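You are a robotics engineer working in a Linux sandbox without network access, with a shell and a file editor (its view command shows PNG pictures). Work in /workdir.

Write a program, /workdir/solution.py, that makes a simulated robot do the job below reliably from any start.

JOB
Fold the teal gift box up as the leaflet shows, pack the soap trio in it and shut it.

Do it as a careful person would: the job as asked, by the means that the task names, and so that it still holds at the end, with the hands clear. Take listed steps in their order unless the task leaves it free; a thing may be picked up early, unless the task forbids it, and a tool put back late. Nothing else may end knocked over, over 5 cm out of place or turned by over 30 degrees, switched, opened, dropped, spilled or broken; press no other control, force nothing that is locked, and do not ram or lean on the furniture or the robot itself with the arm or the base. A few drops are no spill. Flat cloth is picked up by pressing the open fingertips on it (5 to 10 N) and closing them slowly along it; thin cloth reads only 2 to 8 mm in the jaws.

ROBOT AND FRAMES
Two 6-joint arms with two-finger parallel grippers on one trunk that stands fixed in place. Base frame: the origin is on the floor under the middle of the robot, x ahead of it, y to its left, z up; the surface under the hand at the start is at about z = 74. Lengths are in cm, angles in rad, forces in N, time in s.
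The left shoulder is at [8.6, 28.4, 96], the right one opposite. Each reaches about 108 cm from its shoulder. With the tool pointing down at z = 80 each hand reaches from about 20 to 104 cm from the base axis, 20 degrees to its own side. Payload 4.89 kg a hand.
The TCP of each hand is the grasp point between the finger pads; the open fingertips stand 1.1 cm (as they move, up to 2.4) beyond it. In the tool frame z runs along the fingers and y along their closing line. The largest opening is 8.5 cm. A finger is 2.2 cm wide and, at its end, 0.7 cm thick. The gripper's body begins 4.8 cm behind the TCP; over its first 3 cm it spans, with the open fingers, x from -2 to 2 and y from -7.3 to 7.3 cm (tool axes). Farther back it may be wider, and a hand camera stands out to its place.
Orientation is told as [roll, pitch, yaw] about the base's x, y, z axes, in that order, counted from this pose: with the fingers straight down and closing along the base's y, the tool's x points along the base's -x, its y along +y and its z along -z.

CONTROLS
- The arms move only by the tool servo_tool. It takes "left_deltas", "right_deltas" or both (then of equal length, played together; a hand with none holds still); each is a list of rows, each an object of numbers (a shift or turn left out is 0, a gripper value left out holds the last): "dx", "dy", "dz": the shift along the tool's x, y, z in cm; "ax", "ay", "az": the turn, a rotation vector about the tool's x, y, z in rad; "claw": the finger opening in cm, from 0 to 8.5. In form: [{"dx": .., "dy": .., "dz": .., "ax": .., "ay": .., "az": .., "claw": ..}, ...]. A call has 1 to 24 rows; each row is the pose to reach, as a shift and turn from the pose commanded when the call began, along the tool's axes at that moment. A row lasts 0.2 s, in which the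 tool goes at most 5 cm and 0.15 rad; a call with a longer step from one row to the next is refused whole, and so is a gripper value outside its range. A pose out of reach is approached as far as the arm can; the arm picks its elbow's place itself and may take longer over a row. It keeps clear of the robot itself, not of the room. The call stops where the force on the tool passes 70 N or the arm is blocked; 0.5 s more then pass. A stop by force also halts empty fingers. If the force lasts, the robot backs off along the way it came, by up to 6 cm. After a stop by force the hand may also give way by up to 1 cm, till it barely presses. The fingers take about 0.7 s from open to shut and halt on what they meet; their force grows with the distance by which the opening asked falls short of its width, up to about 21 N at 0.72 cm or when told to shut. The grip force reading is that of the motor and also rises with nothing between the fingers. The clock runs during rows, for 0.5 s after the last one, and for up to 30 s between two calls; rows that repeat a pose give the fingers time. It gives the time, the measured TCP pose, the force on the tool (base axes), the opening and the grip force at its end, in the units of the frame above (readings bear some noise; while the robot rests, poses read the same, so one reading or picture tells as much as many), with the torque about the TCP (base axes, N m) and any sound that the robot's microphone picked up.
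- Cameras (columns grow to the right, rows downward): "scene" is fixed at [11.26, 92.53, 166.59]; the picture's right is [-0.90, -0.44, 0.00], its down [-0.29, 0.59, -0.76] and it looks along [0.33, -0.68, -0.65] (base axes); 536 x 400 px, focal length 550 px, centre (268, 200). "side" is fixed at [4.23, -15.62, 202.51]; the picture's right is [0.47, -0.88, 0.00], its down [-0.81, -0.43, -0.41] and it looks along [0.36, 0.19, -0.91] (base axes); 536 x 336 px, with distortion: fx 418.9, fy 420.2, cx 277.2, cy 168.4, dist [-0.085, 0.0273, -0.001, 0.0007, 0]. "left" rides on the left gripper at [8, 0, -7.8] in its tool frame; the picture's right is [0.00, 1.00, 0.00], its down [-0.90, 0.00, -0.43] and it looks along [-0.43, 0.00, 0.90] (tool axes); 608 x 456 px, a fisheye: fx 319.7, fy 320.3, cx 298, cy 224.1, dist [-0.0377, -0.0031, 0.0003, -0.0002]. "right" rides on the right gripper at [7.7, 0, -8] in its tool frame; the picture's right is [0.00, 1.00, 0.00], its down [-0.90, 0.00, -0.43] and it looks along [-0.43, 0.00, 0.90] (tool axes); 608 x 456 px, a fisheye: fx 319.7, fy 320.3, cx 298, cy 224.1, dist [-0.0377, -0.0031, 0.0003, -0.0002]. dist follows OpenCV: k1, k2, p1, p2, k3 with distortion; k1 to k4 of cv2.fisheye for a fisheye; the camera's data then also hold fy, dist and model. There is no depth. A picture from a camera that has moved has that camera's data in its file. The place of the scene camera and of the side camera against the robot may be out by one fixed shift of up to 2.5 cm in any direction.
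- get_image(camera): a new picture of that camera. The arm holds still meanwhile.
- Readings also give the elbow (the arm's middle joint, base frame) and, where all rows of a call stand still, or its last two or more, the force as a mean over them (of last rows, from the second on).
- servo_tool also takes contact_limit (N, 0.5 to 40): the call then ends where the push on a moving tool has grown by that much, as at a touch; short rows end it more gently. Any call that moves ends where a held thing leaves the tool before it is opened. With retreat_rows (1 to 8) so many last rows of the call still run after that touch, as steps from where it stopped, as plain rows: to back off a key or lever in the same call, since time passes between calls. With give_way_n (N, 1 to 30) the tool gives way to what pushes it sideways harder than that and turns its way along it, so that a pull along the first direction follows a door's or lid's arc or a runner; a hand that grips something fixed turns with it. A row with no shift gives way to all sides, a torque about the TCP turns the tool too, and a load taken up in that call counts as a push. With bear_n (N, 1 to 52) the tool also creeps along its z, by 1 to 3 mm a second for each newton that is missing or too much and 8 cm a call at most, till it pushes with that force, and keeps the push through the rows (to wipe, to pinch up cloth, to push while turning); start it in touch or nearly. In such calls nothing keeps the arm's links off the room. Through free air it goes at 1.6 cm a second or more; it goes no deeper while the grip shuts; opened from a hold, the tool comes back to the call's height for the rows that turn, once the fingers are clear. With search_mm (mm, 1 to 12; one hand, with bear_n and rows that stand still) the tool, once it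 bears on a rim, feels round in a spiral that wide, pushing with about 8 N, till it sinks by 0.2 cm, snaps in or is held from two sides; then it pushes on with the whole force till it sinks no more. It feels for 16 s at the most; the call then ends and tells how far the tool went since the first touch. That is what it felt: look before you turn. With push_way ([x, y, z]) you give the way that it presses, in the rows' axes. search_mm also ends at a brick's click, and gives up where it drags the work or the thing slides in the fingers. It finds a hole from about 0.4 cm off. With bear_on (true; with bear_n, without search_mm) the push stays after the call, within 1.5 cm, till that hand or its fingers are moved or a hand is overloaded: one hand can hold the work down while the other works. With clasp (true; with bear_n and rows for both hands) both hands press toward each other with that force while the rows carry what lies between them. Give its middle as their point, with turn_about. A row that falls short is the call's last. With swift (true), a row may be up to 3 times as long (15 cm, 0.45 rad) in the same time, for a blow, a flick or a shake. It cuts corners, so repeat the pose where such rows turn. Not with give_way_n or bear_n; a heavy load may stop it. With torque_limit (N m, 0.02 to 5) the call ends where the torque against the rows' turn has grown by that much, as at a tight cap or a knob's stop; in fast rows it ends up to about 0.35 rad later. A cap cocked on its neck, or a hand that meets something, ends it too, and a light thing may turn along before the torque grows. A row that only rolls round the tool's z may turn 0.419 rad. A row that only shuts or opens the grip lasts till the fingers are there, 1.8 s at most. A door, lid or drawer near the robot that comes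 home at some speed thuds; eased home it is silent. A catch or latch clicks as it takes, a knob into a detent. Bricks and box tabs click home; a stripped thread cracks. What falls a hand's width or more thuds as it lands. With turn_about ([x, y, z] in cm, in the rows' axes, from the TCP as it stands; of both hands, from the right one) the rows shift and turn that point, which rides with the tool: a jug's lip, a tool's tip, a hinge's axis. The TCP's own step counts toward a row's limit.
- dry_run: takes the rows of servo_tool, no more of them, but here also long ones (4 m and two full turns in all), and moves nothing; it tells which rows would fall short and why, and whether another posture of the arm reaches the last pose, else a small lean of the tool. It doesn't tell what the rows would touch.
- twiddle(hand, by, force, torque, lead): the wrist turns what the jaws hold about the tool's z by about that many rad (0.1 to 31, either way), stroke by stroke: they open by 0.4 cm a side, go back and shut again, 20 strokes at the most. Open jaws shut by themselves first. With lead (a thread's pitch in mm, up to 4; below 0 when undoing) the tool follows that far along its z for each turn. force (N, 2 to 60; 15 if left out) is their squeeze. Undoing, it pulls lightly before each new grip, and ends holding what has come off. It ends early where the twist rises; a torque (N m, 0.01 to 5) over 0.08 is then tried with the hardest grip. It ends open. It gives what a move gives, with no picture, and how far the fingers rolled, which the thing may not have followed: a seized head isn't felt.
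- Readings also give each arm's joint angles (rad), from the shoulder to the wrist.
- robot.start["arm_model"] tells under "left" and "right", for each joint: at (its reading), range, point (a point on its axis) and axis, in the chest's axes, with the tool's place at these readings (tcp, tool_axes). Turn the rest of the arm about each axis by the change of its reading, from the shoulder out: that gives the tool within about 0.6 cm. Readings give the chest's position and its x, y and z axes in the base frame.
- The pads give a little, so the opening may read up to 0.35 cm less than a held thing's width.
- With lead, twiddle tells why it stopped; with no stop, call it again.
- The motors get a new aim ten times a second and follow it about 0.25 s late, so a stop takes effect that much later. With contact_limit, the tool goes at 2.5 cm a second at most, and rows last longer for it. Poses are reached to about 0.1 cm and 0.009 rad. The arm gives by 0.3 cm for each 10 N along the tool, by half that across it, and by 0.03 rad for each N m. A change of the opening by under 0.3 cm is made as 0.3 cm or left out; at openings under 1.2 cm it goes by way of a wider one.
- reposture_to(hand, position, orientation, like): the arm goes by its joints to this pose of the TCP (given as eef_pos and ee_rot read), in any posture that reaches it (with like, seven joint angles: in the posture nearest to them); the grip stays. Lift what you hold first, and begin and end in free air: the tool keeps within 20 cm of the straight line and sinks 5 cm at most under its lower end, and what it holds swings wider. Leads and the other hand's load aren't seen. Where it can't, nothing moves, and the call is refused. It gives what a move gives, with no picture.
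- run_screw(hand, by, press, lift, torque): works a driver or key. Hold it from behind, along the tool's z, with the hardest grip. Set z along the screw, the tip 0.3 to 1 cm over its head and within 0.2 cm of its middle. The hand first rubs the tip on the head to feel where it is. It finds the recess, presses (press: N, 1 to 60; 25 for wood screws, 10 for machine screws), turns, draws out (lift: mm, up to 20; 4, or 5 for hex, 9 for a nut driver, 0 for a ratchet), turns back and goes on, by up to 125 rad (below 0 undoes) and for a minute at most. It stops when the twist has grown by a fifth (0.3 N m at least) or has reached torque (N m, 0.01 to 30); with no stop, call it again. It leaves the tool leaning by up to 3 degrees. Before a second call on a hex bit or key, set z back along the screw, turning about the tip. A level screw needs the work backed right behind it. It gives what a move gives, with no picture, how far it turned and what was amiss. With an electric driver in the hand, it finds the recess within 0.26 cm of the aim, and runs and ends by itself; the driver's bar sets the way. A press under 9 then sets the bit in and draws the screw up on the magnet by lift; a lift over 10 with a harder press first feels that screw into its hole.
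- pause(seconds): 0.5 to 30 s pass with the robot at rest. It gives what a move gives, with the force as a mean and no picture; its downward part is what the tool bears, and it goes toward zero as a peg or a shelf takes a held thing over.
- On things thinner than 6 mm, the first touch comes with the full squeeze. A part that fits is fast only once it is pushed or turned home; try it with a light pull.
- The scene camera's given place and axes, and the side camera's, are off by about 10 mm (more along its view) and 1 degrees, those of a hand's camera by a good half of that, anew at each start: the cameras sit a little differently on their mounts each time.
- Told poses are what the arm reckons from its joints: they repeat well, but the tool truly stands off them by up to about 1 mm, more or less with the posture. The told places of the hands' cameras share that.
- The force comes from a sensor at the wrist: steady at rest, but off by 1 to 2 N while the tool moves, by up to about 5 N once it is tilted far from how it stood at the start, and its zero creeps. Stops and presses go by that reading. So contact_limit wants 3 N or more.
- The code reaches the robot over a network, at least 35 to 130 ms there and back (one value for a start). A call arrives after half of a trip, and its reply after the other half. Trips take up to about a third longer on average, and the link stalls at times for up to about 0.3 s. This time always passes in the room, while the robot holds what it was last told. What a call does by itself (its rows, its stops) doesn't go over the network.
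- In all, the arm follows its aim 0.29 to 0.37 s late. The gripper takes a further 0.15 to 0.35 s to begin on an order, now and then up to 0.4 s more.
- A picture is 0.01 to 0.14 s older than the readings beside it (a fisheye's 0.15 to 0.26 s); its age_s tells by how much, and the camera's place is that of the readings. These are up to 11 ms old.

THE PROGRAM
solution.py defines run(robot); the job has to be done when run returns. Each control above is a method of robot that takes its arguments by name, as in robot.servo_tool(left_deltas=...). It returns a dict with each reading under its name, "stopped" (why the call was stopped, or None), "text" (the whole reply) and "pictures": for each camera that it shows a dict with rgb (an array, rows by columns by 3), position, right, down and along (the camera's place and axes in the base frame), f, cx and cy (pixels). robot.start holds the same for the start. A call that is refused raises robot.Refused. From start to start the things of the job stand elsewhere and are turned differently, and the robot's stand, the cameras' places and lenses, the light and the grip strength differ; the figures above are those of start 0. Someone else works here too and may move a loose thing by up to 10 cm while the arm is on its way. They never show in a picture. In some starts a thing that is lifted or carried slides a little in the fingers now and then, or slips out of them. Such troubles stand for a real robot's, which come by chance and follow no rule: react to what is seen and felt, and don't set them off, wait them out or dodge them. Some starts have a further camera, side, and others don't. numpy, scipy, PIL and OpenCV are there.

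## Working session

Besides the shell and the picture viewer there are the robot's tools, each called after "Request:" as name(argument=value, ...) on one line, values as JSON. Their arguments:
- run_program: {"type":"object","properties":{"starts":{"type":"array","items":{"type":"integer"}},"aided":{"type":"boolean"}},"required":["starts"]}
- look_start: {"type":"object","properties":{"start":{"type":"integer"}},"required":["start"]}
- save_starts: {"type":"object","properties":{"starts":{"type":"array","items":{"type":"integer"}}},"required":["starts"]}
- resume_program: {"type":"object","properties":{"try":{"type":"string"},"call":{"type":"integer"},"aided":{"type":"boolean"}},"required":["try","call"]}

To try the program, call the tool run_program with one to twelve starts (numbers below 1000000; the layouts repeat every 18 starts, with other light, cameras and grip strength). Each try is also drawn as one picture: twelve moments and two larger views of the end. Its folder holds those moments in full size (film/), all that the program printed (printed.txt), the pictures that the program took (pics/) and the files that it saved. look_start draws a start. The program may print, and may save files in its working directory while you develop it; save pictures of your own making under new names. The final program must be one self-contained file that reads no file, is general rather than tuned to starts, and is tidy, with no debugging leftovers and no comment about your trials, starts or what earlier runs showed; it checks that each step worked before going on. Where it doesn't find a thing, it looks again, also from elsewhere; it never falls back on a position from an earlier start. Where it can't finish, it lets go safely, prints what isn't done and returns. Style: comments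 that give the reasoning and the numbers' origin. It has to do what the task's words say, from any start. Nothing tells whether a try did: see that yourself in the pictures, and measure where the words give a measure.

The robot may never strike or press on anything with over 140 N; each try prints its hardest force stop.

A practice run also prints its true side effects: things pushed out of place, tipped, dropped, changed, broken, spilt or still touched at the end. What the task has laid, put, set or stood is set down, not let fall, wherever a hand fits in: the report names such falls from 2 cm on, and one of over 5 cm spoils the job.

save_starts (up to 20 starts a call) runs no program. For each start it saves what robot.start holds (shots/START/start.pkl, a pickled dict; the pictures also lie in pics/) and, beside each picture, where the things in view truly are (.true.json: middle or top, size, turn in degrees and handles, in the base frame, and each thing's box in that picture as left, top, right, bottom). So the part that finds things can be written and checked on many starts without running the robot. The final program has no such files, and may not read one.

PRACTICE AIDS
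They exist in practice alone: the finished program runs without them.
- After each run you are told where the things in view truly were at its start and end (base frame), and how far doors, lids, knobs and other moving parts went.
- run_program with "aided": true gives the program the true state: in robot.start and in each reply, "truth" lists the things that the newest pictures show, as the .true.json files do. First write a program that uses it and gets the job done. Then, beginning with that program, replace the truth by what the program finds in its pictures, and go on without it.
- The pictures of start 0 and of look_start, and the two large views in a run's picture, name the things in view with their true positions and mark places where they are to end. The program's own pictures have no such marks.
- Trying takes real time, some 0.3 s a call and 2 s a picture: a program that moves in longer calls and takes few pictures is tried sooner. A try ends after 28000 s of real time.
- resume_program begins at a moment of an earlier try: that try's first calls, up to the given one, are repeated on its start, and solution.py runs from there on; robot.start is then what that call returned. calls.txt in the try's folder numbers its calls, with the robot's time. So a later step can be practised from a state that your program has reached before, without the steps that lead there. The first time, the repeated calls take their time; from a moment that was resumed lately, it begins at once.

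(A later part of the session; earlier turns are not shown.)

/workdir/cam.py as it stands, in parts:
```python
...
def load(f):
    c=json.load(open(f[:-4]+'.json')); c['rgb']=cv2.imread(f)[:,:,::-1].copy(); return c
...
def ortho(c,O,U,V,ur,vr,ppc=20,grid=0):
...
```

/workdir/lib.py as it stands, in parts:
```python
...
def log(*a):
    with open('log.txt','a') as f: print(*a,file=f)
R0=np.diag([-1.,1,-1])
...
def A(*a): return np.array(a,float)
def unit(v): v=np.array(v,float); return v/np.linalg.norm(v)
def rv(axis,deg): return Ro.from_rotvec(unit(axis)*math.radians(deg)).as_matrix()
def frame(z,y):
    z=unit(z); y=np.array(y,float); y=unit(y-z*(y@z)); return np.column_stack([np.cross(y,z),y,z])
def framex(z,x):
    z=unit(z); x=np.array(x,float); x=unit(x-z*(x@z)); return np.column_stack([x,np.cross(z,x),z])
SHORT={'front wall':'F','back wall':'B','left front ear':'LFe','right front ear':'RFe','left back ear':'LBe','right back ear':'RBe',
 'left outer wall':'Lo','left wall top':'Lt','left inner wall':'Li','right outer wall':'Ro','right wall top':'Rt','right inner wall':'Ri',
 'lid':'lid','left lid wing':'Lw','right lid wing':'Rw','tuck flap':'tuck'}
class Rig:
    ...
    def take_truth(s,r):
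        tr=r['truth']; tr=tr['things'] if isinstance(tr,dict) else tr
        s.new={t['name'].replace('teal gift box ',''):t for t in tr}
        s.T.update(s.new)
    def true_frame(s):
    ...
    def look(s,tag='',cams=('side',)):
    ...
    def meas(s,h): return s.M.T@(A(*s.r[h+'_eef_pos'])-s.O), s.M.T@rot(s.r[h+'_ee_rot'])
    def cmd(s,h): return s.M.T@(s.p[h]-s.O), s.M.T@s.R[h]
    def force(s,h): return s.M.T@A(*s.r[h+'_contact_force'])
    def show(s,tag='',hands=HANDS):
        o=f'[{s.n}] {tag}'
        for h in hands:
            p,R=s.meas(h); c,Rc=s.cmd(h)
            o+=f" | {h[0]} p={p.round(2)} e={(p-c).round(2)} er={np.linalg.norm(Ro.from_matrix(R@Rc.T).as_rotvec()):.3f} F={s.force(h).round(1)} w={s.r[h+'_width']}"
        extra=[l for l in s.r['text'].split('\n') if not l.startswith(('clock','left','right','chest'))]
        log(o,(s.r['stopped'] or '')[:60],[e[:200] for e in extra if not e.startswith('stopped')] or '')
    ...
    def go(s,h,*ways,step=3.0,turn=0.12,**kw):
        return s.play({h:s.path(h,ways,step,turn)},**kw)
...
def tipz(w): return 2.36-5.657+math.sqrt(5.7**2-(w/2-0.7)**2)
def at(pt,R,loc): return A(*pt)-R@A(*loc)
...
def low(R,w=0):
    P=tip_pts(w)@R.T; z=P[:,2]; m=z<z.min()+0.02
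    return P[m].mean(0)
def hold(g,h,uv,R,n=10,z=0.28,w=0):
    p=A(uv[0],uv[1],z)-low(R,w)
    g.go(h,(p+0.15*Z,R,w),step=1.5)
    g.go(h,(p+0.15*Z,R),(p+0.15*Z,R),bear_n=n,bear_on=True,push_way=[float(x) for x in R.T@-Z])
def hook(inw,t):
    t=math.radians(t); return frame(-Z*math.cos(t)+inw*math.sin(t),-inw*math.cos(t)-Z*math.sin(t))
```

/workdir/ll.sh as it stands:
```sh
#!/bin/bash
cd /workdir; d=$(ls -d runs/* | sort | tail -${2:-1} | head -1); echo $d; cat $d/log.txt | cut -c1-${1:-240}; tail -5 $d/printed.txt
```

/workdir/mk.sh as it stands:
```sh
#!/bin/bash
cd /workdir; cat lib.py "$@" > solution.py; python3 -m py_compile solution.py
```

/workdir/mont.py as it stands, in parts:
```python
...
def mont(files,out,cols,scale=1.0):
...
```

```bash
cd /workdir; ./ll.sh 110
```

```text
runs/013_start4
[1] 40 | r p=[ 3.93 -9.44  5.63] e=[-0.07 -0.05  0.15] er=0.004 F=[-0.8 -6.1 -1.8] w=3.04  
[2] LOOK 40: ([37.7, 13.7, 74.1], -101.0, 0) F=38 B=0 LFe=0 RFe=0 LBe=0 Lo=0 Lt=-0 Li=-0 Ro=0 Rt=0 Ri=-0 lid=-
[3] 30 | r p=[ 3.96 -9.82  4.9 ] e=[-0.04  0.07  0.19] er=0.003 F=[-0.6 -3.4 -0.6] w=3.0  
[4] 20 | r p=[  3.96 -10.06   4.08] e=[-0.04  0.2   0.21] er=0.002 F=[-1.1 -1.4  0. ] w=3.0  
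[5] 12 | r p=[  3.91 -10.22   3.38] e=[-0.09  0.23  0.23] er=0.004 F=[-0.4  0.   0.3] w=2.96  
[6] LOOK 12: ([37.7, 13.7, 74.1], -101.0, 0) F=16 B=0 LFe=0 RFe=0 LBe=0 Lo=0 Lt=-0 Li=-0 Ro=0 Rt=0 Ri=-0 lid=-
[7] 60 | r p=[ 3.97 -7.73  6.88] e=[-0.03  0.09  0.22] er=0.003 F=[-0.5 -2.5 -4.1] w=3.0  
[8] 78 | r p=[ 4.02 -5.84  7.02] e=[ 0.02 -0.14 -0.  ] er=0.011 F=[  2.3 -10.1  -5.5] w=3.08  
[9] LOOK 78: ([38.3, 13.8, 74.3], -98.0, 1) F=66 B=0 LFe=0 RFe=0 LBe=1 Lo=1 Lt=-0 Li=-0 Ro=0 Rt=-0 Ri=-0 lid=-
[10] 70 | r p=[ 4.03 -6.52  7.12] e=[0.03 0.14 0.18] er=0.005 F=[ 0.7 -3.3 -3.6] w=3.0  
[11] 60 | r p=[ 3.97 -7.66  6.92] e=[-0.03  0.17  0.26] er=0.005 F=[ 0.5 -0.9 -1.8] w=3.0  
[12] 50 | r p=[ 3.92 -8.54  6.45] e=[-0.08  0.21  0.29] er=0.003 F=[-0.5 -0.1 -1.2] w=2.96  
[13] 40 | r p=[ 3.95 -9.25  5.76] e=[-0.05  0.13  0.28] er=0.004 F=[-0.7  0.5 -0.3] w=2.96  
[14] 30 | r p=[ 3.92 -9.66  4.97] e=[-0.08  0.23  0.26] er=0.003 F=[-0.6  0.5 -0.3] w=2.96  
[15] 20 | r p=[  3.92 -10.04   4.09] e=[-0.08  0.22  0.22] er=0.003 F=[-0.4  0.2 -0.2] w=2.96  
[16] LOOK 20: ([38.3, 13.8, 74.1], -98.0, 0) F=33 B=0 LFe=0 RFe=0 LBe=1 RBe=0 Lo=1 Lt=-0 Li=-0 Ro=0 Rt=-0 lid=
[20] 100 | r p=[ 3.92 -3.98  7.33] e=[-0.08  0.02  0.32] er=0.001 F=[ 0.4 -4.3  1.6] w=3.0  
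[21] LOOK 100: ([38.4, 13.8, 74.1], -98.0, 0) F=88 B=0 LFe=0 RFe=0 LBe=1 RBe=0 Lo=1 Lt=-0 Li=-0 Ro=0 Rt=-0 lid
[22] back | r p=[ 3.96 -9.22  5.68] e=[-0.04  0.17  0.2 ] er=0.006 F=[-0.7  0.5 -0.1] w=2.96  
[23] LOOK back: ([38.4, 13.8, 74.1], -98.0, 0) F=44 B=0 LFe=0 RFe=0 LBe=1 RBe=0 Lo=1 Lt=-0 Li=-0 Ro=0 Rt=-0 li
[24] 120 | r p=[ 3.96 -2.46  6.9 ] e=[-0.04  0.09  0.37] er=0.007 F=[ 0.2 -3.4  2.7] w=3.0  
[25] LOOK 120: ([38.4, 13.8, 74.1], -98.0, 0) F=107 B=0 LFe=0 RFe=0 LBe=1 RBe=0 Lo=1 Lt=-0 Ro=0 Rt=-0 Ri=-0 li
[26] back | r p=[ 3.94 -9.22  5.7 ] e=[-0.06  0.16  0.22] er=0.001 F=[-0.5  0.7  0.2] w=2.96  
[27] LOOK back: ([38.4, 13.8, 74.1], -98.0, 0) F=54 B=0 LFe=0 RFe=0 LBe=1 RBe=0 Lo=1 Lt=-0 Li=-0 Ro=0 Rt=-0 li
[28] 140 | r p=[ 3.94 -1.12  5.98] e=[-0.06  0.23  0.4 ] er=0.008 F=[-0.3 -1.9  3.7] w=3.0  
[29] LOOK 140: ([38.4, 13.8, 74.1], -98.0, 0) F=129 B=0 LFe=-0 RFe=0 LBe=1 RBe=0 Lo=0 Lt=-0 Ro=0 Rt=-0 Ri=-0 l
[30] back | r p=[ 3.94 -9.25  5.7 ] e=[-0.06  0.13  0.22] er=0.006 F=[-0.6  0.6  0. ] w=2.96  
[31] LOOK back: ([38.4, 13.8, 74.1], -98.0, 0) F=63 B=0 LFe=-0 RFe=0 LBe=1 RBe=0 Lo=0 Lt=-0 Li=-0 Ro=0 Rt=-0 l
[32] 155 | r p=[ 3.93 -0.59  5.37] e=[-0.07  0.11  0.73] er=0.013 F=[ 1.3 -4.  10.6] w=3.0  
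[33] LOOK 155: ([38.4, 13.8, 74.1], -98.0, 0) F=140 B=0 LFe=-9 RFe=-9 LBe=1 RBe=0 Lo=0 Lt=-0 Ro=0 Rt=-0 Ri=-0 
[34] back | r p=[ 3.95 -8.87  6.02] e=[-0.05  0.21  0.19] er=0.006 F=[-0.3  0.4  0.3] w=2.96  
[35] LOOK back: ([38.4, 13.8, 74.1], -98.0, 0) F=69 B=0 LFe=-1 RFe=-1 LBe=1 RBe=0 Lo=0 Lt=-0 Li=-0 Ro=0 Rt=-0 
```

```bash
cd /workdir; cat > e1.py <<'E'
def run(robot):
    g=Rig(robot); g.look(cams=('side','left','right')); g.true_frame()
    h='right'; u=3; R=rv(U,-2)@D; e=(-1.1,0,2.36)
    g.go(h,(at((u,-12,1.5),R,e),R,0),(at((u,-11.6,.5),R,e),R,0),step=.5)
    g.go(h,(at((u,-11.6,-.5),R,e),R),step=.1,contact_limit=3); g.show('table',[h])
    p,Rm=g.meas(h); z=(p+Rm@e)[2]; log('edge z',z)
    for pre,angs in ((.35,[7,14,20]),(.6,[7,14,20]),(.6,[12,25])):
        g.go(h,(at((u,-11.6,z+.0),R,e),R))
        g.go(h,(at((u,-10.3,z+.0),R,e),R),step=.2,contact_limit=3); g.show('touch',[h])
        p,Rm=g.meas(h); q=p+Rm@e; log('edge',q)
        v=q[1]
        g.go(h,(at((u,v+pre,z),R,e),R)); g.show('preload',[h])
        ways=[(at((u,v+(5.3-(5.3-pre)*math.cos(t)),z+(5.3-pre)*math.sin(t)),R,e),R) for t in np.radians(angs)]
        g.go(h,*ways); g.show('lift',[h])
        g.look('lift')
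        g.go(h,(at((u,-12.8,1.5),R,e),R),step=1); g.look('released')
        if g.T['front wall']['now']>4: break
        g.go(h,(at((u,-11.6,z+.1),R,e),R),step=.5)
E
./mk.sh e1.py
```

```text
(no output)
```

Request:
resume_program(try="012_start16", call=7, aided=true)

```text
start 16: the program ran to its end; ended at 37 s after 29 calls; force stops 0; side effects: soap box is still touched; picture: runs/014_start16/film.png
truly, at the start (base frame, cm): teal gift box middle [44.3, 18.9, 74.1], turned -124.0 degrees; soap trio middle [56.5, -22.8, 75.4], turned -163.0 degrees; teal gift box inside top [44.6, 18.7, 74.3], turned -124.0 degrees; teal gift box left inner wall middle [54.3, 33.8, 74.1], turned to 0.0 degrees (shut 90.0, open 0.0); teal gift box left wall top middle [52.6, 31.3, 74.1], turned to 0.0 degrees (shut 90.0, open 0.0); teal gift box left back ear middle [57.5, 23.9, 74.1], turned to 0.0 degrees (shut 90.0, open 0.0); teal gift box right lid wing middle [52.4, 1.3, 74.1], turned to 0.0 degrees (shut 90.0, open 0.0); teal gift box left outer wall middle [51.0, 28.9, 74.1], turned to -0.0 degrees (shut 90.0, open 0.0); teal gift box left lid wing middle [63.7, 18.1, 74.1], turned to 0.0 degrees (shut 90.0, open 0.0); teal gift box tuck flap middle [64.4, 5.4, 74.1], turned to -0.0 degrees (shut 90.0, open 0.0); leaflet middle [81.4, 3.4, 87.3], turned -89.0 degrees; teal gift box left front ear middle [43.9, 33.0, 74.1], turned to -0.0 degrees (shut 90.0, open 0.0); teal gift box right back ear middle [44.7, 4.8, 74.1], turned to 0.0 degrees (shut 90.0, open 0.0); teal gift box lid middle [57.9, 9.7, 74.1], turned to -0.0 degrees (shut 90.0, open 0.0); teal gift box back wall middle [51.2, 14.3, 74.1], turned to -0.0 degrees (shut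 90.0, open 0.0); teal gift box front wall middle [37.4, 23.5, 74.1], turned to 0.0 degrees (shut 90.0, open 0.0)
truly, at the end (base frame, cm): teal gift box middle [44.4, 18.8, 74.1], turned -123.0 degrees; soap trio middle [56.5, -22.8, 75.4], turned -163.0 degrees; teal gift box inside top [44.8, 18.5, 74.3], turned -123.0 degrees; teal gift box back wall middle [51.4, 14.2, 74.2], turned to 0.0 degrees (shut 90.0, open 0.0); teal gift box front wall middle [37.5, 23.3, 74.2], turned to 0.2 degrees (shut 90.0, open 0.0); teal gift box right front ear middle [31.3, 13.7, 74.2], turned to 0.0 degrees (shut 90.0, open 0.0); teal gift box left back ear middle [57.6, 23.8, 74.2], turned to 0.0 degrees (shut 90.0, open 0.0); teal gift box left outer wall middle [51.1, 28.8, 74.2], turned to 0.0 degrees (shut 90.0, open 0.0); teal gift box lid middle [58.2, 9.7, 74.2], turned to -0.0 degrees (shut 90.0, open 0.0); teal gift box left wall top middle [52.7, 31.3, 74.2], turned to -0.0 degrees (shut 90.0, open 0.0); teal gift box right back ear middle [45.0, 4.7, 74.2], turned to 0.0 degrees (shut 90.0, open 0.0); teal gift box right outer wall middle [37.8, 8.7, 74.2], turned to 0.0 degrees (shut 90.0, open 0.0); teal gift box left front ear middle [43.9, 32.8, 74.2], turned to 0.0 degrees (shut 90.0, open 0.0); teal gift box left lid wing middle [63.8, 18.1, 74.2], turned to 0.0 degrees (shut 90.0, open 0.0); teal gift box left inner wall middle [54.3, 33.7, 74.2], turned to -0.0 degrees (shut 90.0, open 0.0); teal gift box right wall top middle [36.2, 6.2, 74.2], turned to -0.0 degrees (shut 90.0, open 0.0)
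truly, parts that move: teal gift box left inner wall turns from 90 (shut) to 0 (open) degrees: 0 at the start, 0 to 0 on the way, -0 at the end; teal gift box left wall top turns from 90 (shut) to 0 (open) degrees: 0 at the start, 0 to 0 on the way, -0 at the end; teal gift box left back ear turns from 90 (shut) to 0 (open) degrees: 0 at the start, 0 to 0 on the way, 0 at the end; teal gift box right lid wing turns from 90 (shut) to 0 (open) degrees: 0 at the start, 0 to 0 on the way, 0 at the end; teal gift box left outer wall turns from 90 (shut) to 0 (open) degrees: -0 at the start, -0 to -0 on the way, 0 at the end; teal gift box left lid wing turns from 90 (shut) to 0 (open) degrees: 0 at the start, 0 to 0 on the way, 0 at the end; teal gift box tuck flap turns from 90 (shut) to 0 (open) degrees: -0 at the start, -0 to -0 on the way, -0 at the end; teal gift box left front ear turns from 90 (shut) to 0 (open) degrees: -0 at the start, -0 to -0 on the way, 0 at the end
```

```bash
cd /workdir; ./ll.sh 110
```

```text
runs/014_start16
[3] LOOK : ([44.3, 18.9, 74.1], -124.0, 0) F=-0 B=0 LFe=0 RFe=-0 LBe=0 RBe=0 Lo=0 Lt=0 Li=0 Ro=0 Rt=0 lid=-0 L
[5] table | r p=[  3.05 -12.66   2.41] e=[0. 0. 0.] er=0.000 F=[0.9 0.6 0. ] w=0.0 stopped in row 8 (right han
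edge z 0.018066870129640922
[7] touch | r p=[  2.96 -11.9    2.45] e=[0. 0. 0.] er=0.000 F=[ 0.4  0.1 -0.3] w=0.0 stopped in row 6 (right 
edge [  2.96405073 -10.89315054   0.04891014]
[8] preload | r p=[  2.97 -11.77   2.45] e=[-0.03 -0.21  0.03] er=0.007 F=[-1.8 -4.9  0.2] w=0.0  
[9] lift | r p=[  3.05 -11.26   4.07] e=[ 0.05  0.01 -0.04] er=0.003 F=[ 0.1  0.2 -0.4] w=0.0  
[10] LOOK lift: ([44.4, 18.8, 74.1], -123.0, 0) F=0 B=0 LFe=0 RFe=0 LBe=0 RBe=0 Lo=0 Lt=-0 Li=-0 Ro=0 Rt=-0 li
[12] LOOK released: ([44.4, 18.8, 74.1], -123.0, 0) F=0 B=0 LFe=0 RFe=0 LBe=0 RBe=0 Lo=0 Lt=-0 Li=-0 Ro=0 Rt=-
[15] touch | r p=[  3.06 -12.14   2.41] e=[0. 0. 0.] er=0.000 F=[ 0.3  0.2 -0.6] w=0.0 stopped in row 5 (right
edge [  3.05647342 -11.1198834    0.01601894]
[16] preload | r p=[  2.96 -11.75   2.43] e=[-0.04 -0.21  0.01] er=0.003 F=[ 0.3 -5.7  1.4] w=0.0  
[17] lift | r p=[  2.99 -11.26   4.05] e=[-0.01 -0.01  0.03] er=0.002 F=[ 0.3  0.3 -0.6] w=0.0  
[18] LOOK lift: ([44.4, 18.8, 74.1], -123.0, 0) F=0 B=0 LFe=0 RFe=0 LBe=0 RBe=0 Lo=0 Lt=-0 Li=-0 Ro=0 Rt=-0 li
[20] LOOK released: ([44.4, 18.8, 74.1], -123.0, 0) F=0 B=0 LFe=0 RFe=0 LBe=0 RBe=0 Lo=0 Lt=-0 Li=-0 Ro=0 Rt=-
[23] touch | r p=[  2.97 -12.48   2.45] e=[0. 0. 0.] er=0.000 F=[ 0.3  0.2 -0.5] w=0.0 stopped in row 3 (right
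edge [  2.96837665 -11.46310817   0.05295793]
[24] preload | r p=[  2.91 -11.98   2.44] e=[-0.09 -0.1   0.02] er=0.006 F=[ 0.5 -1.3  1.7] w=0.0  
[25] lift | r p=[  2.94 -11.46   4.38] e=[-0.06 -0.03 -0.02] er=0.006 F=[ 0.7  0.2 -0.7] w=0.0  
[26] LOOK lift: ([44.4, 18.8, 74.1], -123.0, 0) F=0 B=0 LFe=0 RFe=0 LBe=0 RBe=0 Lo=0 Lt=-0 Li=-0 Ro=0 Rt=-0 li
[28] LOOK released: ([44.4, 18.8, 74.1], -123.0, 0) F=0 B=0 LFe=0 RFe=0 LBe=0 RBe=0 Lo=0 Lt=-0 Li=-0 Ro=0 Rt=-
```

```bash
cd /workdir; python3 - <<'E'
from cam import *; from mont import mont
ims=[]
for i in range(18):
    best=None
    out=None
    for cam in ('scene','side'):
        c=load(f'shots/{i}/pics/000_{cam}.png')
        im=ortho(c,(0,0,74),(0,-1,0),(1,0,0),(-85,65),(5,135),2.0)
        hsv=cv2.cvtColor(im,cv2.COLOR_BGR2HSV); m=((hsv[...,1]>110)&(hsv[...,0]>15)&(hsv[...,0]<95))
        if out is None: out=im; M=m
        else:
            k=(~M)&(im.sum(-1)>0); out[k]=im[k]
    for x in range(20,131,20): cv2.line(out,(0,(135-x)*2),(8,(135-x)*2),(0,0,255),1); cv2.putText(out,str(x),(9,(135-x)*2+3),0,.3,(0,0,255),1)
    for y in range(-60,81,20): cv2.line(out,((85-y)*2,252),((85-y)*2,260),(0,0,255),1); cv2.putText(out,str(y),((85-y)*2-8,250),0,.3,(0,0,255),1)
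    cv2.putText(out,str(i),(260,20),0,.7,(255,0,255),2)
    ims.append(out)
mont(ims,'v/a.png',6,1)
E
```

```text
(no output)
```

View /workdir/v/a.png

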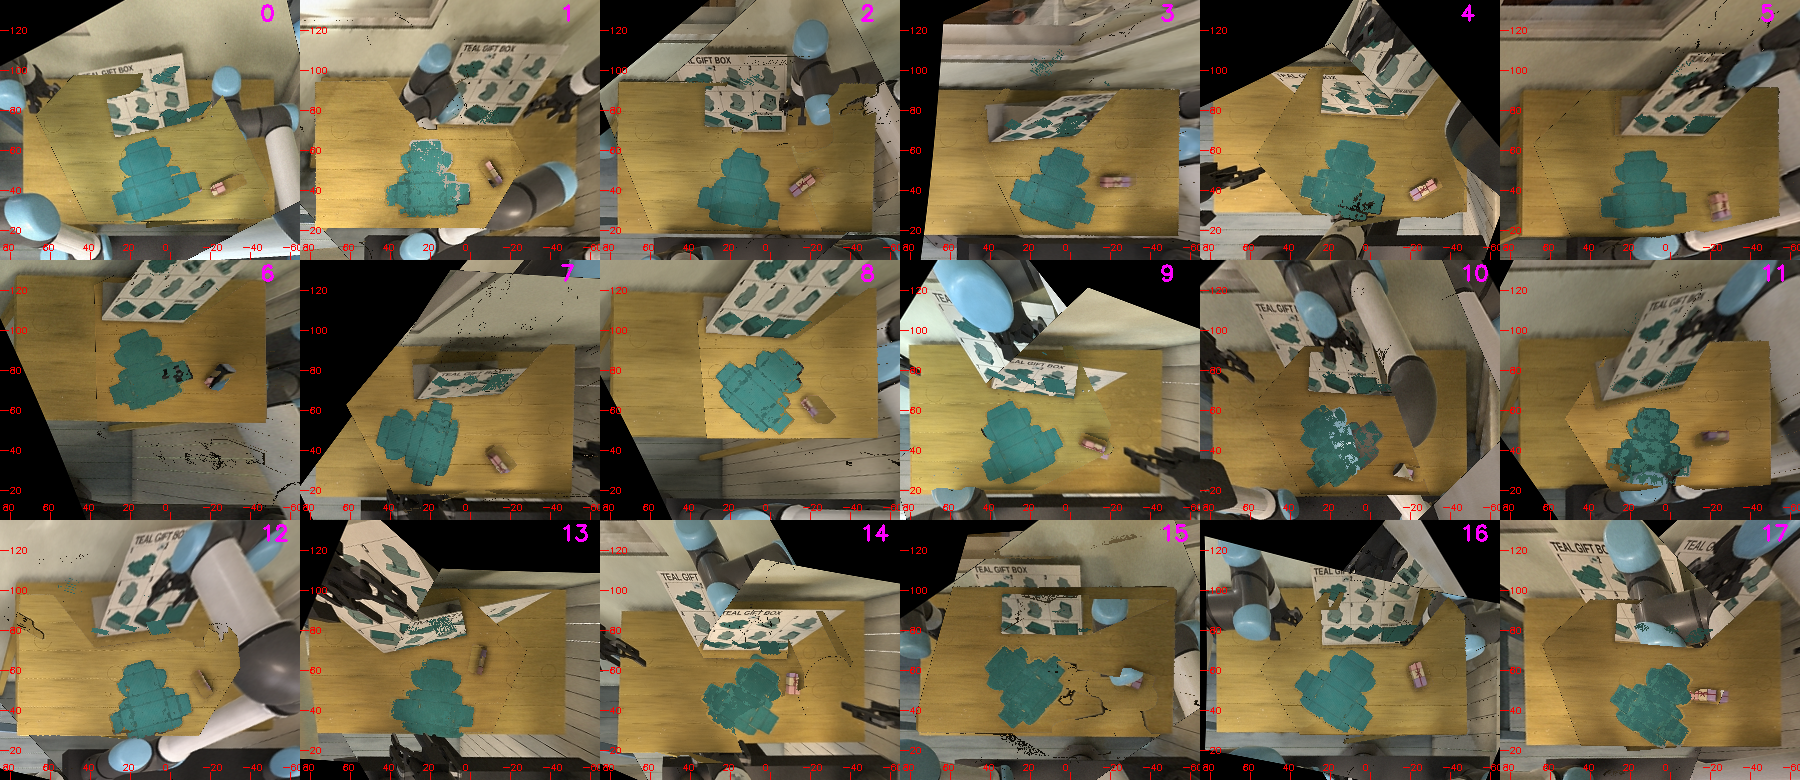

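```bash
cd /workdir; cat > e1.py <<'E'
def run(robot):
    g=Rig(robot); g.O=A(0,0,74); h='right'; y=-38
    # find the table edge with the side face
    g.go(h,((42,y,20),R0,0),((42,y,0.5),R0,0))
    g.go(h,((50,y,0.5),R0),step=.4,contact_limit=3); p,_=g.meas(h); xe=p[0]+1.1; log('edge',xe)
    def slide(R,p,way,dirn,tag,n=8):
        pw=[float(x) for x in R.T@way]
        g.go(h,(p,R),(p,R),(p,R),bear_n=n,push_way=pw,bear_on=True); F0=g.force(h); p=g.cmd(h)[0]
        g.go(h,(p+dirn,R),step=.1,bear_n=n,push_way=pw,bear_on=True); log(tag,'F0',F0,'F',g.force(h))
        p=g.cmd(h)[0]; g.go(h,(p-way*1.0,R)); log('   free',g.force(h))
    slide(R0,p,U,Z*0.8,'side face on table edge')
    # profile of the side face by height
    for z in (1.5,2.0,2.15,2.25):
        g.go(h,((xe-1.6,y,z),R0)); g.go(h,((xe,y,z),R0),step=.1,contact_limit=3); p,_=g.meas(h); log('side',z,(xe-p[0]).round(2),p[2].round(2),g.force(h))
    # pad face profile by height: hook the edge with the near finger; far finger high above the table
    w=4; g.go(h,((xe-2,y,8),R0,w))
    R=hook(U,0); g.go(h,((xe-2,y,8),R,w))
    for t in (-10,-20,-30,-45,-60):
        R=hook(U,-t); w=8.5; e=(0,-w/2,tipz(w))
        g.go(h,(at((xe+1.0,y,5),R,e),R,w),(at((xe+1.0,y,.6),R,e),R,w))
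        g.go(h,(at((xe+1.0,y,-.6),R,e),R),step=.1,contact_limit=3); p,Rm=g.meas(h); log('inner',t,(p+Rm@e).round(2),g.force(h),g.r[h+'_width'])
        g.go(h,(at((xe+1.0,y,5),R,e),R,w))
    g.go(h,((xe+5,y,10),R0,0))
    for R,tag in ((R0,'flat'),(rv(V,35)@R0,'side corner'),(rv(U,40)@R0,'back')):
        p=A(xe+6,y,0)-low(R); g.go(h,(p+3*Z,R),(p+.1*Z,R))
        slide(R,p+.1*Z,-Z,V*1.5,tag)
E
./mk.sh e1.py
```

```text
(no output)
```

Request:
run_program(starts=[8], aided=true)

```text
start 8: the program ran to its end; ended at 77 s after 43 calls; force stops 0; side effects: none; picture: runs/015_start8/film.png
truly, at the start (base frame, cm): teal gift box middle [67.3, 10.7, 74.1], turned -133.0 degrees; soap trio middle [62.0, -16.8, 75.4], turned -141.0 degrees; teal gift box inside top [67.6, 10.4, 74.3], turned -133.0 degrees; teal gift box right lid wing middle [72.6, -8.0, 74.1], turned to 0.0 degrees (shut 90.0, open 0.0); teal gift box left front ear middle [69.1, 24.7, 74.1], turned to -0.0 degrees (shut 90.0, open 0.0); teal gift box right back ear middle [65.5, -3.3, 74.1], turned to 0.0 degrees (shut 90.0, open 0.0); teal gift box right inner wall middle [55.1, -2.4, 74.1], turned to 0.0 degrees (shut 90.0, open 0.0); teal gift box front wall middle [61.3, 16.3, 74.1], turned to 0.0 degrees (shut 90.0, open 0.0); teal gift box right wall top middle [57.1, -0.3, 74.1], turned to 0.0 degrees (shut 90.0, open 0.0); teal gift box right outer wall middle [59.2, 1.9, 74.1], turned to -0.0 degrees (shut 90.0, open 0.0); teal gift box left outer wall middle [75.5, 19.5, 74.1], turned to -0.0 degrees (shut 90.0, open 0.0); teal gift box left wall top middle [77.5, 21.7, 74.1], turned to 0.0 degrees (shut 90.0, open 0.0); teal gift box left inner wall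 middle [79.5, 23.8, 74.1], turned to 0.0 degrees (shut 90.0, open 0.0); teal gift box lid middle [79.4, -0.5, 74.1], turned to -0.0 degrees (shut 90.0, open 0.0); teal gift box tuck flap middle [85.1, -5.8, 74.1], turned to -0.0 degrees (shut 90.0, open 0.0); teal gift box right front ear middle [53.5, 7.8, 74.1], turned to -0.0 degrees (shut 90.0, open 0.0)
truly, at the end (base frame, cm): teal gift box middle [67.3, 10.7, 74.1], turned -133.0 degrees; soap trio middle [62.0, -16.8, 75.4], turned -141.0 degrees; teal gift box inside top [67.6, 10.4, 74.3], turned -133.0 degrees; teal gift box right inner wall middle [55.1, -2.4, 74.1], turned to 0.0 degrees (shut 90.0, open 0.0); teal gift box right lid wing middle [72.6, -8.0, 74.1], turned to 0.0 degrees (shut 90.0, open 0.0); teal gift box right back ear middle [65.5, -3.3, 74.1], turned to 0.0 degrees (shut 90.0, open 0.0); teal gift box right wall top middle [57.1, -0.3, 74.1], turned to 0.0 degrees (shut 90.0, open 0.0); teal gift box left front ear middle [69.1, 24.7, 74.1], turned to -0.0 degrees (shut 90.0, open 0.0); teal gift box right outer wall middle [59.2, 1.9, 74.1], turned to -0.0 degrees (shut 90.0, open 0.0); teal gift box front wall middle [61.3, 16.3, 74.1], turned to 0.0 degrees (shut 90.0, open 0.0); teal gift box left outer wall middle [75.5, 19.5, 74.1], turned to -0.0 degrees (shut 90.0, open 0.0); teal gift box left wall top middle [77.5, 21.7, 74.1], turned to 0.0 degrees (shut 90.0, open 0.0); teal gift box left inner wall middle [79.5, 23.8, 74.1], turned to 0.0 degrees (shut 90.0, open 0.0); teal gift box right front ear middle [53.5, 7.8, 74.1], turned to -0.0 degrees (shut 90.0, open 0.0); teal gift box tuck flap middle [85.1, -5.8, 74.1], turned to -0.0 degrees (shut 90.0, open 0.0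); teal gift box lid middle [79.4, -0.5, 74.1], turned to -0.0 degrees (shut 90.0, open 0.0)
truly, parts that move: teal gift box right lid wing turns from 90 (shut) to 0 (open) degrees: 0 at the start, 0 to 0 on the way, 0 at the end; teal gift box left front ear turns from 90 (shut) to 0 (open) degrees: -0 at the start, -0 to -0 on the way, -0 at the end; teal gift box right back ear turns from 90 (shut) to 0 (open) degrees: 0 at the start, 0 to 0 on the way, 0 at the end; teal gift box right inner wall turns from 90 (shut) to 0 (open) degrees: 0 at the start, 0 to 0 on the way, 0 at the end; teal gift box front wall turns from 90 (shut) to 0 (open) degrees: 0 at the start, 0 to 0 on the way, 0 at the end; teal gift box right wall top turns from 90 (shut) to 0 (open) degrees: 0 at the start, 0 to 0 on the way, 0 at the end; teal gift box right outer wall turns from 90 (shut) to 0 (open) degrees: -0 at the start, -0 to -0 on the way, -0 at the end; teal gift box left outer wall turns from 90 (shut) to 0 (open) degrees: -0 at the start, -0 to -0 on the way, -0 at the end
```

```bash
cd /workdir; ./ll.sh 110
```

```text
runs/015_start8
edge 48.0
side face on table edge F0 [-9.6 -1.7  1.9] F [-7.4 -0.1 -3.3]
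   free [0.7 0.2 0. ]
side 1.5 1.12 1.7 [-0.3  0.5  0.1]
side 2.0 1.11 2.02 [-0.6  0.2  0.4]
side 2.15 1.11 2.11 [-0.6  0.3 -0.5]
side 2.25 1.09 2.3 [ 0.  -0.2  0.3]
inner -10 [ 49.01 -38.03  -0.13] [0.2 0.9 0.7] 8.5
inner -20 [ 48.95 -38.03  -0.13] [ 2.   1.6 -0.7] 8.5
inner -30 [ 49.05 -38.     0.93] [ 3.   2.8 -1.4] 8.5
inner -45 [ 48.83 -37.99   4.05] [ 2.6  2.7 -1.6] 8.5
inner -60 [ 49.02 -37.96   4.72] [ 2.9  3.  -2.1] 8.5
flat F0 [-3.  -1.5  3. ] F [-1.9 -2.8  6.8]
   free [ 0.1 -0.1 -0.2]
side corner F0 [-4.4 -2.8  7.2] F [-3.6 -5.7  6.8]
   free [-3.3 -2.4  3.2]
back F0 [-1.1 -0.4  2.1] F [-0.6  0.2  1.9]
   free [0.5 0.6 1.9]
```

```bash
cd /workdir; cat > e1.py <<'E'
def scoop(g,h,edge,inw,N,name,tilt=0,steps=(.1,.2,.3,.45,.6,.8,1.1,1.5),flip=1):
    R=rv(np.cross(Z,inw),tilt)@framex(-Z,-inw*flip); e=(-1.1*flip,0,2.36); E=A(edge[0],edge[1],0)
    g.go(h,(g.cmd(h)[0]+4*Z,None,0),(at(E-inw*.6+4*Z,R,e),R,0),(at(E-inw*.6+.5*Z,R,e),R,0))
    g.go(h,(at(E-inw*.6-.5*Z,R,e),R),step=.1,contact_limit=3)
    p=g.cmd(h)[0]; log(name,'z',p[2].round(2))
    p=p+inw*.5; pw=[float(x) for x in R.T@inw]
    g.go(h,(p,R),(p,R),(p,R),(p,R),(p,R),bear_n=N,push_way=pw,bear_on=True)
    q0=g.cmd(h)[0]
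    for s in steps:
        q=g.cmd(h)[0]; q[2]=p[2]+s
        g.go(h,(q,R),step=.5,bear_n=N,push_way=pw,bear_on=True); F=g.force(h); q=g.meas(h)[0]
        r=g.robot.get_image(camera='left' if name!='x' else 'side'); g.take_truth(r)
        log('  dz %.2f adv %.2f N %.1f Fz %.1f'%(q[2]-p[2],(q-q0)@inw,-F@inw,F[2]),' '.join(f"{v}={g.new[k]['now']:.1f}" for k,v in SHORT.items() if k in g.new and abs(g.new[k]['now'])>.3))
        if -F@inw<2: break
    g.go(h,(g.cmd(h)[0]-inw*1.5+Z*.3,R)); g.look('released',('side','left'))
def run(robot):
    g=Rig(robot); g.look(cams=('side','left','right')); g.true_frame()
    H=frame(unit((0,-.5,-.87)),-U)
    g.go('left',(g.cmd('left')[0]+Z,H)); hold(g,'left',(-2,4),H,40,w=8.5)
    scoop(g,'right',(3,-10.93),V,15,'front')
    scoop(g,'right',(20.35,0),-U,8,'side')
    scoop(g,'right',(13.95,-7.5),-U,8,'ear')
E
./mk.sh e1.py
```

```text
(no output)
```

Request:
resume_program(try="012_start16", call=7, aided=true)

```text
start 16: the program ran to its end; ended at 53 s after 58 calls; force stops 0; side effects: soap box is still touched; picture: runs/016_start16/film.png
truly, at the start (base frame, cm): teal gift box middle [44.3, 18.9, 74.1], turned -124.0 degrees; soap trio middle [56.5, -22.8, 75.4], turned -163.0 degrees; teal gift box inside top [44.6, 18.7, 74.3], turned -124.0 degrees; teal gift box left inner wall middle [54.3, 33.8, 74.1], turned to 0.0 degrees (shut 90.0, open 0.0); teal gift box left wall top middle [52.6, 31.3, 74.1], turned to 0.0 degrees (shut 90.0, open 0.0); teal gift box left back ear middle [57.5, 23.9, 74.1], turned to 0.0 degrees (shut 90.0, open 0.0); teal gift box right lid wing middle [52.4, 1.3, 74.1], turned to 0.0 degrees (shut 90.0, open 0.0); teal gift box left outer wall middle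 [51.0, 28.9, 74.1], turned to -0.0 degrees (shut 90.0, open 0.0); teal gift box left lid wing middle [63.7, 18.1, 74.1], turned to 0.0 degrees (shut 90.0, open 0.0); teal gift box tuck flap middle [64.4, 5.4, 74.1], turned to -0.0 degrees (shut 90.0, open 0.0); leaflet middle [81.4, 3.4, 87.3], turned -89.0 degrees; teal gift box left front ear middle [43.9, 33.0, 74.1], turned to -0.0 degrees (shut 90.0, open 0.0); teal gift box right back ear middle [44.7, 4.8, 74.1], turned to 0.0 degrees (shut 90.0, open 0.0); teal gift box lid middle [57.9, 9.7, 74.1], turned to -0.0 degrees (shut 90.0, open 0.0); teal gift box back wall middle [51.2, 14.3, 74.1], turned to -0.0 degrees (shut 90.0, open 0.0); teal gift box front wall middle [37.4, 23.5, 74.1], turned to 0.0 degrees (shut 90.0, open 0.0)
truly, at the end (base frame, cm): teal gift box middle [44.7, 18.6, 74.1], turned -123.0 degrees; soap trio middle [56.5, -22.8, 75.4], turned -163.0 degrees; teal gift box inside top [45.1, 18.4, 74.3], turned -123.0 degrees; teal gift box right front ear middle [31.7, 13.3, 74.2], turned to -0.0 degrees (shut 90.0, open 0.0); teal gift box back wall middle [51.7, 14.1, 74.2], turned to 0.0 degrees (shut 90.0, open 0.0); teal gift box right wall top middle [36.7, 5.9, 74.2], turned to 0.6 degrees (shut 90.0, open 0.0); teal gift box right inner wall middle [35.1, 3.5, 74.3], turned to 0.7 degrees (shut 90.0, open 0.0); teal gift box right outer wall middle [38.3, 8.5, 74.2], turned to 0.3 degrees (shut 90.0, open 0.0); teal gift box left back ear middle [57.8, 23.8, 74.2], turned to 0.0 degrees (shut 90.0, open 0.0); teal gift box left outer wall middle [51.2, 28.7, 74.2], turned to 0.0 degrees (shut 90.0, open 0.0); teal gift box front wall middle [37.8, 23.0, 74.2], turned to -0.0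 degrees (shut 90.0, open 0.0); teal gift box lid middle [58.6, 9.7, 74.2], turned to -0.0 degrees (shut 90.0, open 0.0); teal gift box left wall top middle [52.8, 31.2, 74.2], turned to -0.0 degrees (shut 90.0, open 0.0); teal gift box right back ear middle [45.4, 4.5, 74.2], turned to 0.1 degrees (shut 90.0, open 0.0); teal gift box left front ear middle [44.0, 32.6, 74.2], turned to 0.0 degrees (shut 90.0, open 0.0); teal gift box left lid wing middle [64.1, 18.2, 74.2], turned to 0.0 degrees (shut 90.0, open 0.0)
truly, parts that move: teal gift box left inner wall turns from 90 (shut) to 0 (open) degrees: 0 at the start, 0 to 0 on the way, -0 at the end; teal gift box left wall top turns from 90 (shut) to 0 (open) degrees: 0 at the start, 0 to 0 on the way, -0 at the end; teal gift box left back ear turns from 90 (shut) to 0 (open) degrees: 0 at the start, 0 to 0 on the way, 0 at the end; teal gift box right lid wing turns from 90 (shut) to 0 (open) degrees: 0 at the start, 0 to 0 on the way, 0 at the end; teal gift box left outer wall turns from 90 (shut) to 0 (open) degrees: -0 at the start, -0 to -0 on the way, 0 at the end; teal gift box left lid wing turns from 90 (shut) to 0 (open) degrees: 0 at the start, 0 to 0 on the way, 0 at the end; teal gift box tuck flap turns from 90 (shut) to 0 (open) degrees: -0 at the start, -0 to -0 on the way, -0 at the end; teal gift box left front ear turns from 90 (shut) to 0 (open) degrees: -0 at the start, -0 to -0 on the way, 0 at the end
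```

```bash
cd /workdir; ./ll.sh 150
```

```text
runs/016_start16
[3] LOOK : ([44.3, 18.9, 74.1], -124.0, 0) F=-0 B=0 LFe=0 RFe=-0 LBe=0 RBe=0 Lo=0 Lt=0 Li=0 Ro=0 Rt=0 lid=-0 Lw=0
front z 2.4
  dz 0.06 adv 0.00 N 13.1 Fz 0.8 
  dz 0.14 adv 0.02 N 14.5 Fz -0.3 F=1.2
  dz 0.23 adv 0.01 N 14.4 Fz -0.8 F=2.1
  dz 0.45 adv 0.06 N 14.2 Fz -0.9 F=4.7
  dz 0.62 adv 0.10 N 13.5 Fz -1.2 F=6.2
  dz 0.74 adv 0.13 N 13.5 Fz -1.8 F=7.6
  dz 1.05 adv 0.19 N 13.0 Fz -2.0 F=11.2
  dz 1.69 adv 0.82 N -0.7 Fz -0.4 
[20] LOOK released: ([44.7, 18.5, 74.1], -122.0, 0) F=0 B=0 LFe=0 RFe=0 LBe=0 RBe=0 Lo=0 Lt=-0 Li=-0 Ro=0 Rt=0 lid=-0 Lw=0
side z 2.4
  dz 0.03 adv -0.01 N 7.1 Fz -0.2 
  dz 0.17 adv -0.00 N 7.8 Fz -0.4 Ro=1.0
  dz 0.30 adv 0.01 N 7.9 Fz -0.2 Ro=1.5
  dz 0.46 adv -0.02 N 5.8 Fz -0.6 Ro=2.1 Rt=0.6
  dz 0.59 adv 0.03 N 7.5 Fz -1.0 Ro=2.3 Rt=1.1 Ri=0.7
  dz 0.85 adv 0.07 N 7.0 Fz -0.4 Ro=2.6 Rt=2.1 Ri=1.7
  dz 1.12 adv 0.10 N 7.3 Fz -0.1 Ro=2.9 Rt=3.3 Ri=2.9
  dz 1.48 adv 0.15 N 7.1 Fz -0.1 Ro=3.0 Rt=5.2 Ri=4.8
[34] LOOK released: ([44.7, 18.6, 74.1], -123.0, 0) F=0 B=0 LFe=0 RFe=0 LBe=0 RBe=0 Lo=0 Lt=-0 Ro=0 Rt=1 Ri=1 lid=-0 Lw=0
ear z 2.7
  dz 0.06 adv 0.34 N 0.4 Fz -0.9 Rt=0.6 Ri=0.7
[41] LOOK released: ([44.7, 18.6, 74.1], -123.0, 0) F=-0 B=0 LFe=0 RFe=-0 LBe=0 RBe=0 Lo=0 Lt=-0 Ro=0 Rt=1 Ri=1 lid=-0 Lw=0
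```

```bash
cd /workdir; cat >> lib.py <<'E'
def angles(g,thr=.4): return ' '.join(f"{v}={g.new[k]['now']:.0f}" for k,v in SHORT.items() if k in g.new and abs(g.new[k]['now'])>thr)
def scoop(g,h,edge,inw,N,L,angs,flip=1,dbg=None):
    R=framex(-Z,-inw*flip); e=(-1.1*flip,0,2.36); E=A(edge[0],edge[1],0)
    g.go(h,(at(E-inw*.7+4*Z,R,e),R,0),(at(E-inw*.7+.5*Z,R,e),R,0))
    g.go(h,(at(E-inw*.7-.5*Z,R,e),R),step=.1,contact_limit=3)
    p=g.cmd(h)[0]; log('scoop z',p[2].round(2))
    p=p+inw*.7
    g.go(h,(p,R),(p,R),(p,R),(p,R),bear_n=N,push_way=[float(x) for x in R.T@inw],bear_on=True)
    a0=0
    for a in angs:
        t0,t1=math.radians(a0),math.radians(a); tm=(t0+t1)/2
        d=L*(inw*(math.cos(t0)-math.cos(t1))+Z*(math.sin(t1)-math.sin(t0)))
        way=inw*math.cos(tm)-Z*math.sin(tm)
        g.go(h,(g.cmd(h)[0]+d,R),step=.2,bear_n=N,push_way=[float(x) for x in R.T@way],bear_on=True)
        F=-g.force(h); q=g.meas(h)[0]-p
        if dbg: g.take_truth(g.robot.get_image(camera=dbg))
        way=inw*math.cos(t1)-Z*math.sin(t1); up=inw*math.sin(t1)+Z*math.cos(t1)
        log('  a %d adv %.2f dz %.2f C %.1f T %.1f'%(a,q@inw,q[2],F@way,F@up),angles(g) if dbg else '')
        a0=a
        if F@way<2: break
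    g.go(h,(g.cmd(h)[0]-inw*2+Z*1.5,R))
E
cat > e1.py <<'E'
def run(robot):
    g=Rig(robot); g.look(cams=('side','left','right')); g.true_frame()
    g.go('left',((0,0,12),D,8.5),((0,0,3),D)); hold(g,'left',(0,0),D,10,w=8.5)
    p,R=g.cmd('left'); Q=rv(Z,-90)@g.M.T
    tgt=g.M.T@(A(42,12,0)-g.O); tgt[2]=p[2]
    g.go('left',(tgt,Q@R),step=.8,turn=.05,bear_n=10); g.show('drag',['left'])
    g.go('left',(tgt+8*Z,Q@R)); g.look('dragged',('side','left')); g.true_frame()
    H=frame(unit((0,-.5,-.87)),-U)
    g.go('left',((0,4,6),H)); hold(g,'left',(0,4),H,45,w=8.5)
    g.go('right',((3,-12,12),D,0))
    scoop(g,'right',(3,-10.93),V,18,5.3,(8,16,24,32,40,50),dbg='left')
    g.look('released',('side','left'))
    g.go('right',((24,-12,12),framex(-Z,U),0))
    scoop(g,'right',(20.35,0),-U,11,5.6,(10,20,30,40,50,60),dbg='side')
    g.look('released',('side','left'))
E
./mk.sh e1.py
```

```text
(no output)
```

Request:
run_program(starts=[16], aided=true)

```text
start 16: the program ran to its end; ended at 47 s after 41 calls; force stops 0; side effects: soap box is still touched; picture: runs/017_start16/film.png
truly, at the start (base frame, cm): teal gift box middle [44.3, 18.9, 74.1], turned -124.0 degrees; soap trio middle [56.5, -22.8, 75.4], turned -163.0 degrees; teal gift box inside top [44.6, 18.7, 74.3], turned -124.0 degrees; teal gift box left inner wall middle [54.3, 33.8, 74.1], turned to 0.0 degrees (shut 90.0, open 0.0); teal gift box left wall top middle [52.6, 31.3, 74.1], turned to 0.0 degrees (shut 90.0, open 0.0); teal gift box left back ear middle [57.5, 23.9, 74.1], turned to 0.0 degrees (shut 90.0, open 0.0); teal gift box right lid wing middle [52.4, 1.3, 74.1], turned to 0.0 degrees (shut 90.0, open 0.0); teal gift box left outer wall middle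 [51.0, 28.9, 74.1], turned to -0.0 degrees (shut 90.0, open 0.0); teal gift box left lid wing middle [63.7, 18.1, 74.1], turned to 0.0 degrees (shut 90.0, open 0.0); teal gift box tuck flap middle [64.4, 5.4, 74.1], turned to -0.0 degrees (shut 90.0, open 0.0); leaflet middle [81.4, 3.4, 87.3], turned -89.0 degrees; teal gift box left front ear middle [43.9, 33.0, 74.1], turned to -0.0 degrees (shut 90.0, open 0.0); teal gift box right back ear middle [44.7, 4.8, 74.1], turned to 0.0 degrees (shut 90.0, open 0.0); teal gift box lid middle [57.9, 9.7, 74.1], turned to -0.0 degrees (shut 90.0, open 0.0); teal gift box back wall middle [51.2, 14.3, 74.1], turned to -0.0 degrees (shut 90.0, open 0.0); teal gift box front wall middle [37.4, 23.5, 74.1], turned to 0.0 degrees (shut 90.0, open 0.0)
truly, at the end (base frame, cm): teal gift box middle [41.6, 13.5, 74.1], turned -111.0 degrees; soap trio middle [56.5, -22.8, 75.4], turned -163.0 degrees; teal gift box inside top [41.9, 13.4, 74.3], turned -111.0 degrees; teal gift box back wall middle [49.3, 10.5, 74.1], turned to 0.0 degrees (shut 90.0, open 0.0); teal gift box right inner wall middle [35.1, -2.9, 75.3], turned to 26.2 degrees (shut 90.0, open 0.0); teal gift box right wall top middle [36.1, -0.4, 74.2], turned to -0.2 degrees (shut 90.0, open 0.0); teal gift box right outer wall middle [37.2, 2.3, 74.2], turned to 0.0 degrees (shut 90.0, open 0.0); teal gift box front wall middle [33.9, 16.5, 74.2], turned to 0.0 degrees (shut 90.0, open 0.0); teal gift box right back ear middle [45.0, -0.2, 74.2], turned to 0.0 degrees (shut 90.0, open 0.0); teal gift box left back ear middle [53.4, 21.2, 74.2], turned to 0.0 degrees (shut 90.0, open 0.0); teal gift box left outer wall middle [46.0, 24.7, 74.2], turned to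 0.0 degrees (shut 90.0, open 0.0); teal gift box lid middle [56.9, 7.5, 74.1], turned to -0.0 degrees (shut 90.0, open 0.0); teal gift box right front ear middle [29.8, 5.8, 74.2], turned to 0.0 degrees (shut 90.0, open 0.0); teal gift box left wall top middle [47.0, 27.4, 74.2], turned to -0.0 degrees (shut 90.0, open 0.0); teal gift box left front ear middle [38.2, 27.2, 74.2], turned to 0.0 degrees (shut 90.0, open 0.0); teal gift box right lid wing middle [53.3, -2.0, 74.2], turned to 0.0 degrees (shut 90.0, open 0.0)
truly, parts that move: teal gift box left inner wall turns from 90 (shut) to 0 (open) degrees: 0 at the start, 0 to 0 on the way, -0 at the end; teal gift box left wall top turns from 90 (shut) to 0 (open) degrees: 0 at the start, 0 to 0 on the way, -0 at the end; teal gift box left back ear turns from 90 (shut) to 0 (open) degrees: 0 at the start, 0 to 0 on the way, 0 at the end; teal gift box right lid wing turns from 90 (shut) to 0 (open) degrees: 0 at the start, 0 to 0 on the way, 0 at the end; teal gift box left outer wall turns from 90 (shut) to 0 (open) degrees: -0 at the start, -0 to -0 on the way, 0 at the end; teal gift box left lid wing turns from 90 (shut) to 0 (open) degrees: 0 at the start, 0 to 0 on the way, 0 at the end; teal gift box tuck flap turns from 90 (shut) to 0 (open) degrees: -0 at the start, -0 to -0 on the way, -0 at the end; teal gift box left front ear turns from 90 (shut) to 0 (open) degrees: -0 at the start, -0 to -0 on the way, 0 at the end
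```

```bash
cd /workdir; ./ll.sh 150
```

```text
runs/017_start16
[3] LOOK : ([44.3, 18.9, 74.1], -124.0, 0) F=0 B=-0 LFe=-0 LBe=0 RBe=0 Lo=-0 Lt=0 Li=0 lid=-0 Lw=0 Rw=0 tuck=-0
[7] drag | l p=[6.85 2.   1.3 ] e=[0. 0. 0.] er=0.000 F=[-3.8 -0.4  9.4] w=8.6  
[10] LOOK dragged: ([41.5, 13.5, 74.2], -111.0, 0) F=0 B=-0 LFe=0 RFe=0 LBe=0 RBe=0 Lo=0 Lt=-0 Ro=0 Rt=-0 Ri=-0 lid=-0 Rw=0
scoop z 1.86
  a 8 adv 20.95 dz 6.41 C 0.1 T 0.8 
[21] LOOK released: ([41.5, 13.5, 74.1], -111.0, 0) F=0 B=0 LFe=0 RFe=0 LBe=0 RBe=0 Lo=0 Lt=-0 Ro=0 Rt=-0 Ri=-0 lid=-0 Rw=0
scoop z 2.4
  a 10 adv -0.01 dz 0.87 C 12.1 T 2.0 Ro=2 Rt=3 Ri=3
  a 20 adv 0.25 dz 1.87 C 11.8 T 2.4 Rt=10 Ri=10
  a 30 adv 0.64 dz 2.79 C 11.3 T 3.5 Rt=15 Ri=16
  a 40 adv 1.27 dz 3.66 C 10.8 T 2.6 Rt=14 Ri=28
  a 50 adv 2.08 dz 4.40 C 8.6 T 2.1 Rt=12 Ri=44
  a 60 adv 3.03 dz 4.88 C 8.1 T 1.6 Rt=9 Ri=59
[34] LOOK released: ([41.6, 13.5, 74.1], -111.0, 0) F=0 B=0 LFe=0 RFe=0 LBe=0 RBe=0 Lo=0 Lt=-0 Ro=0 Rt=-0 Ri=26 lid=-0 Rw=0
```

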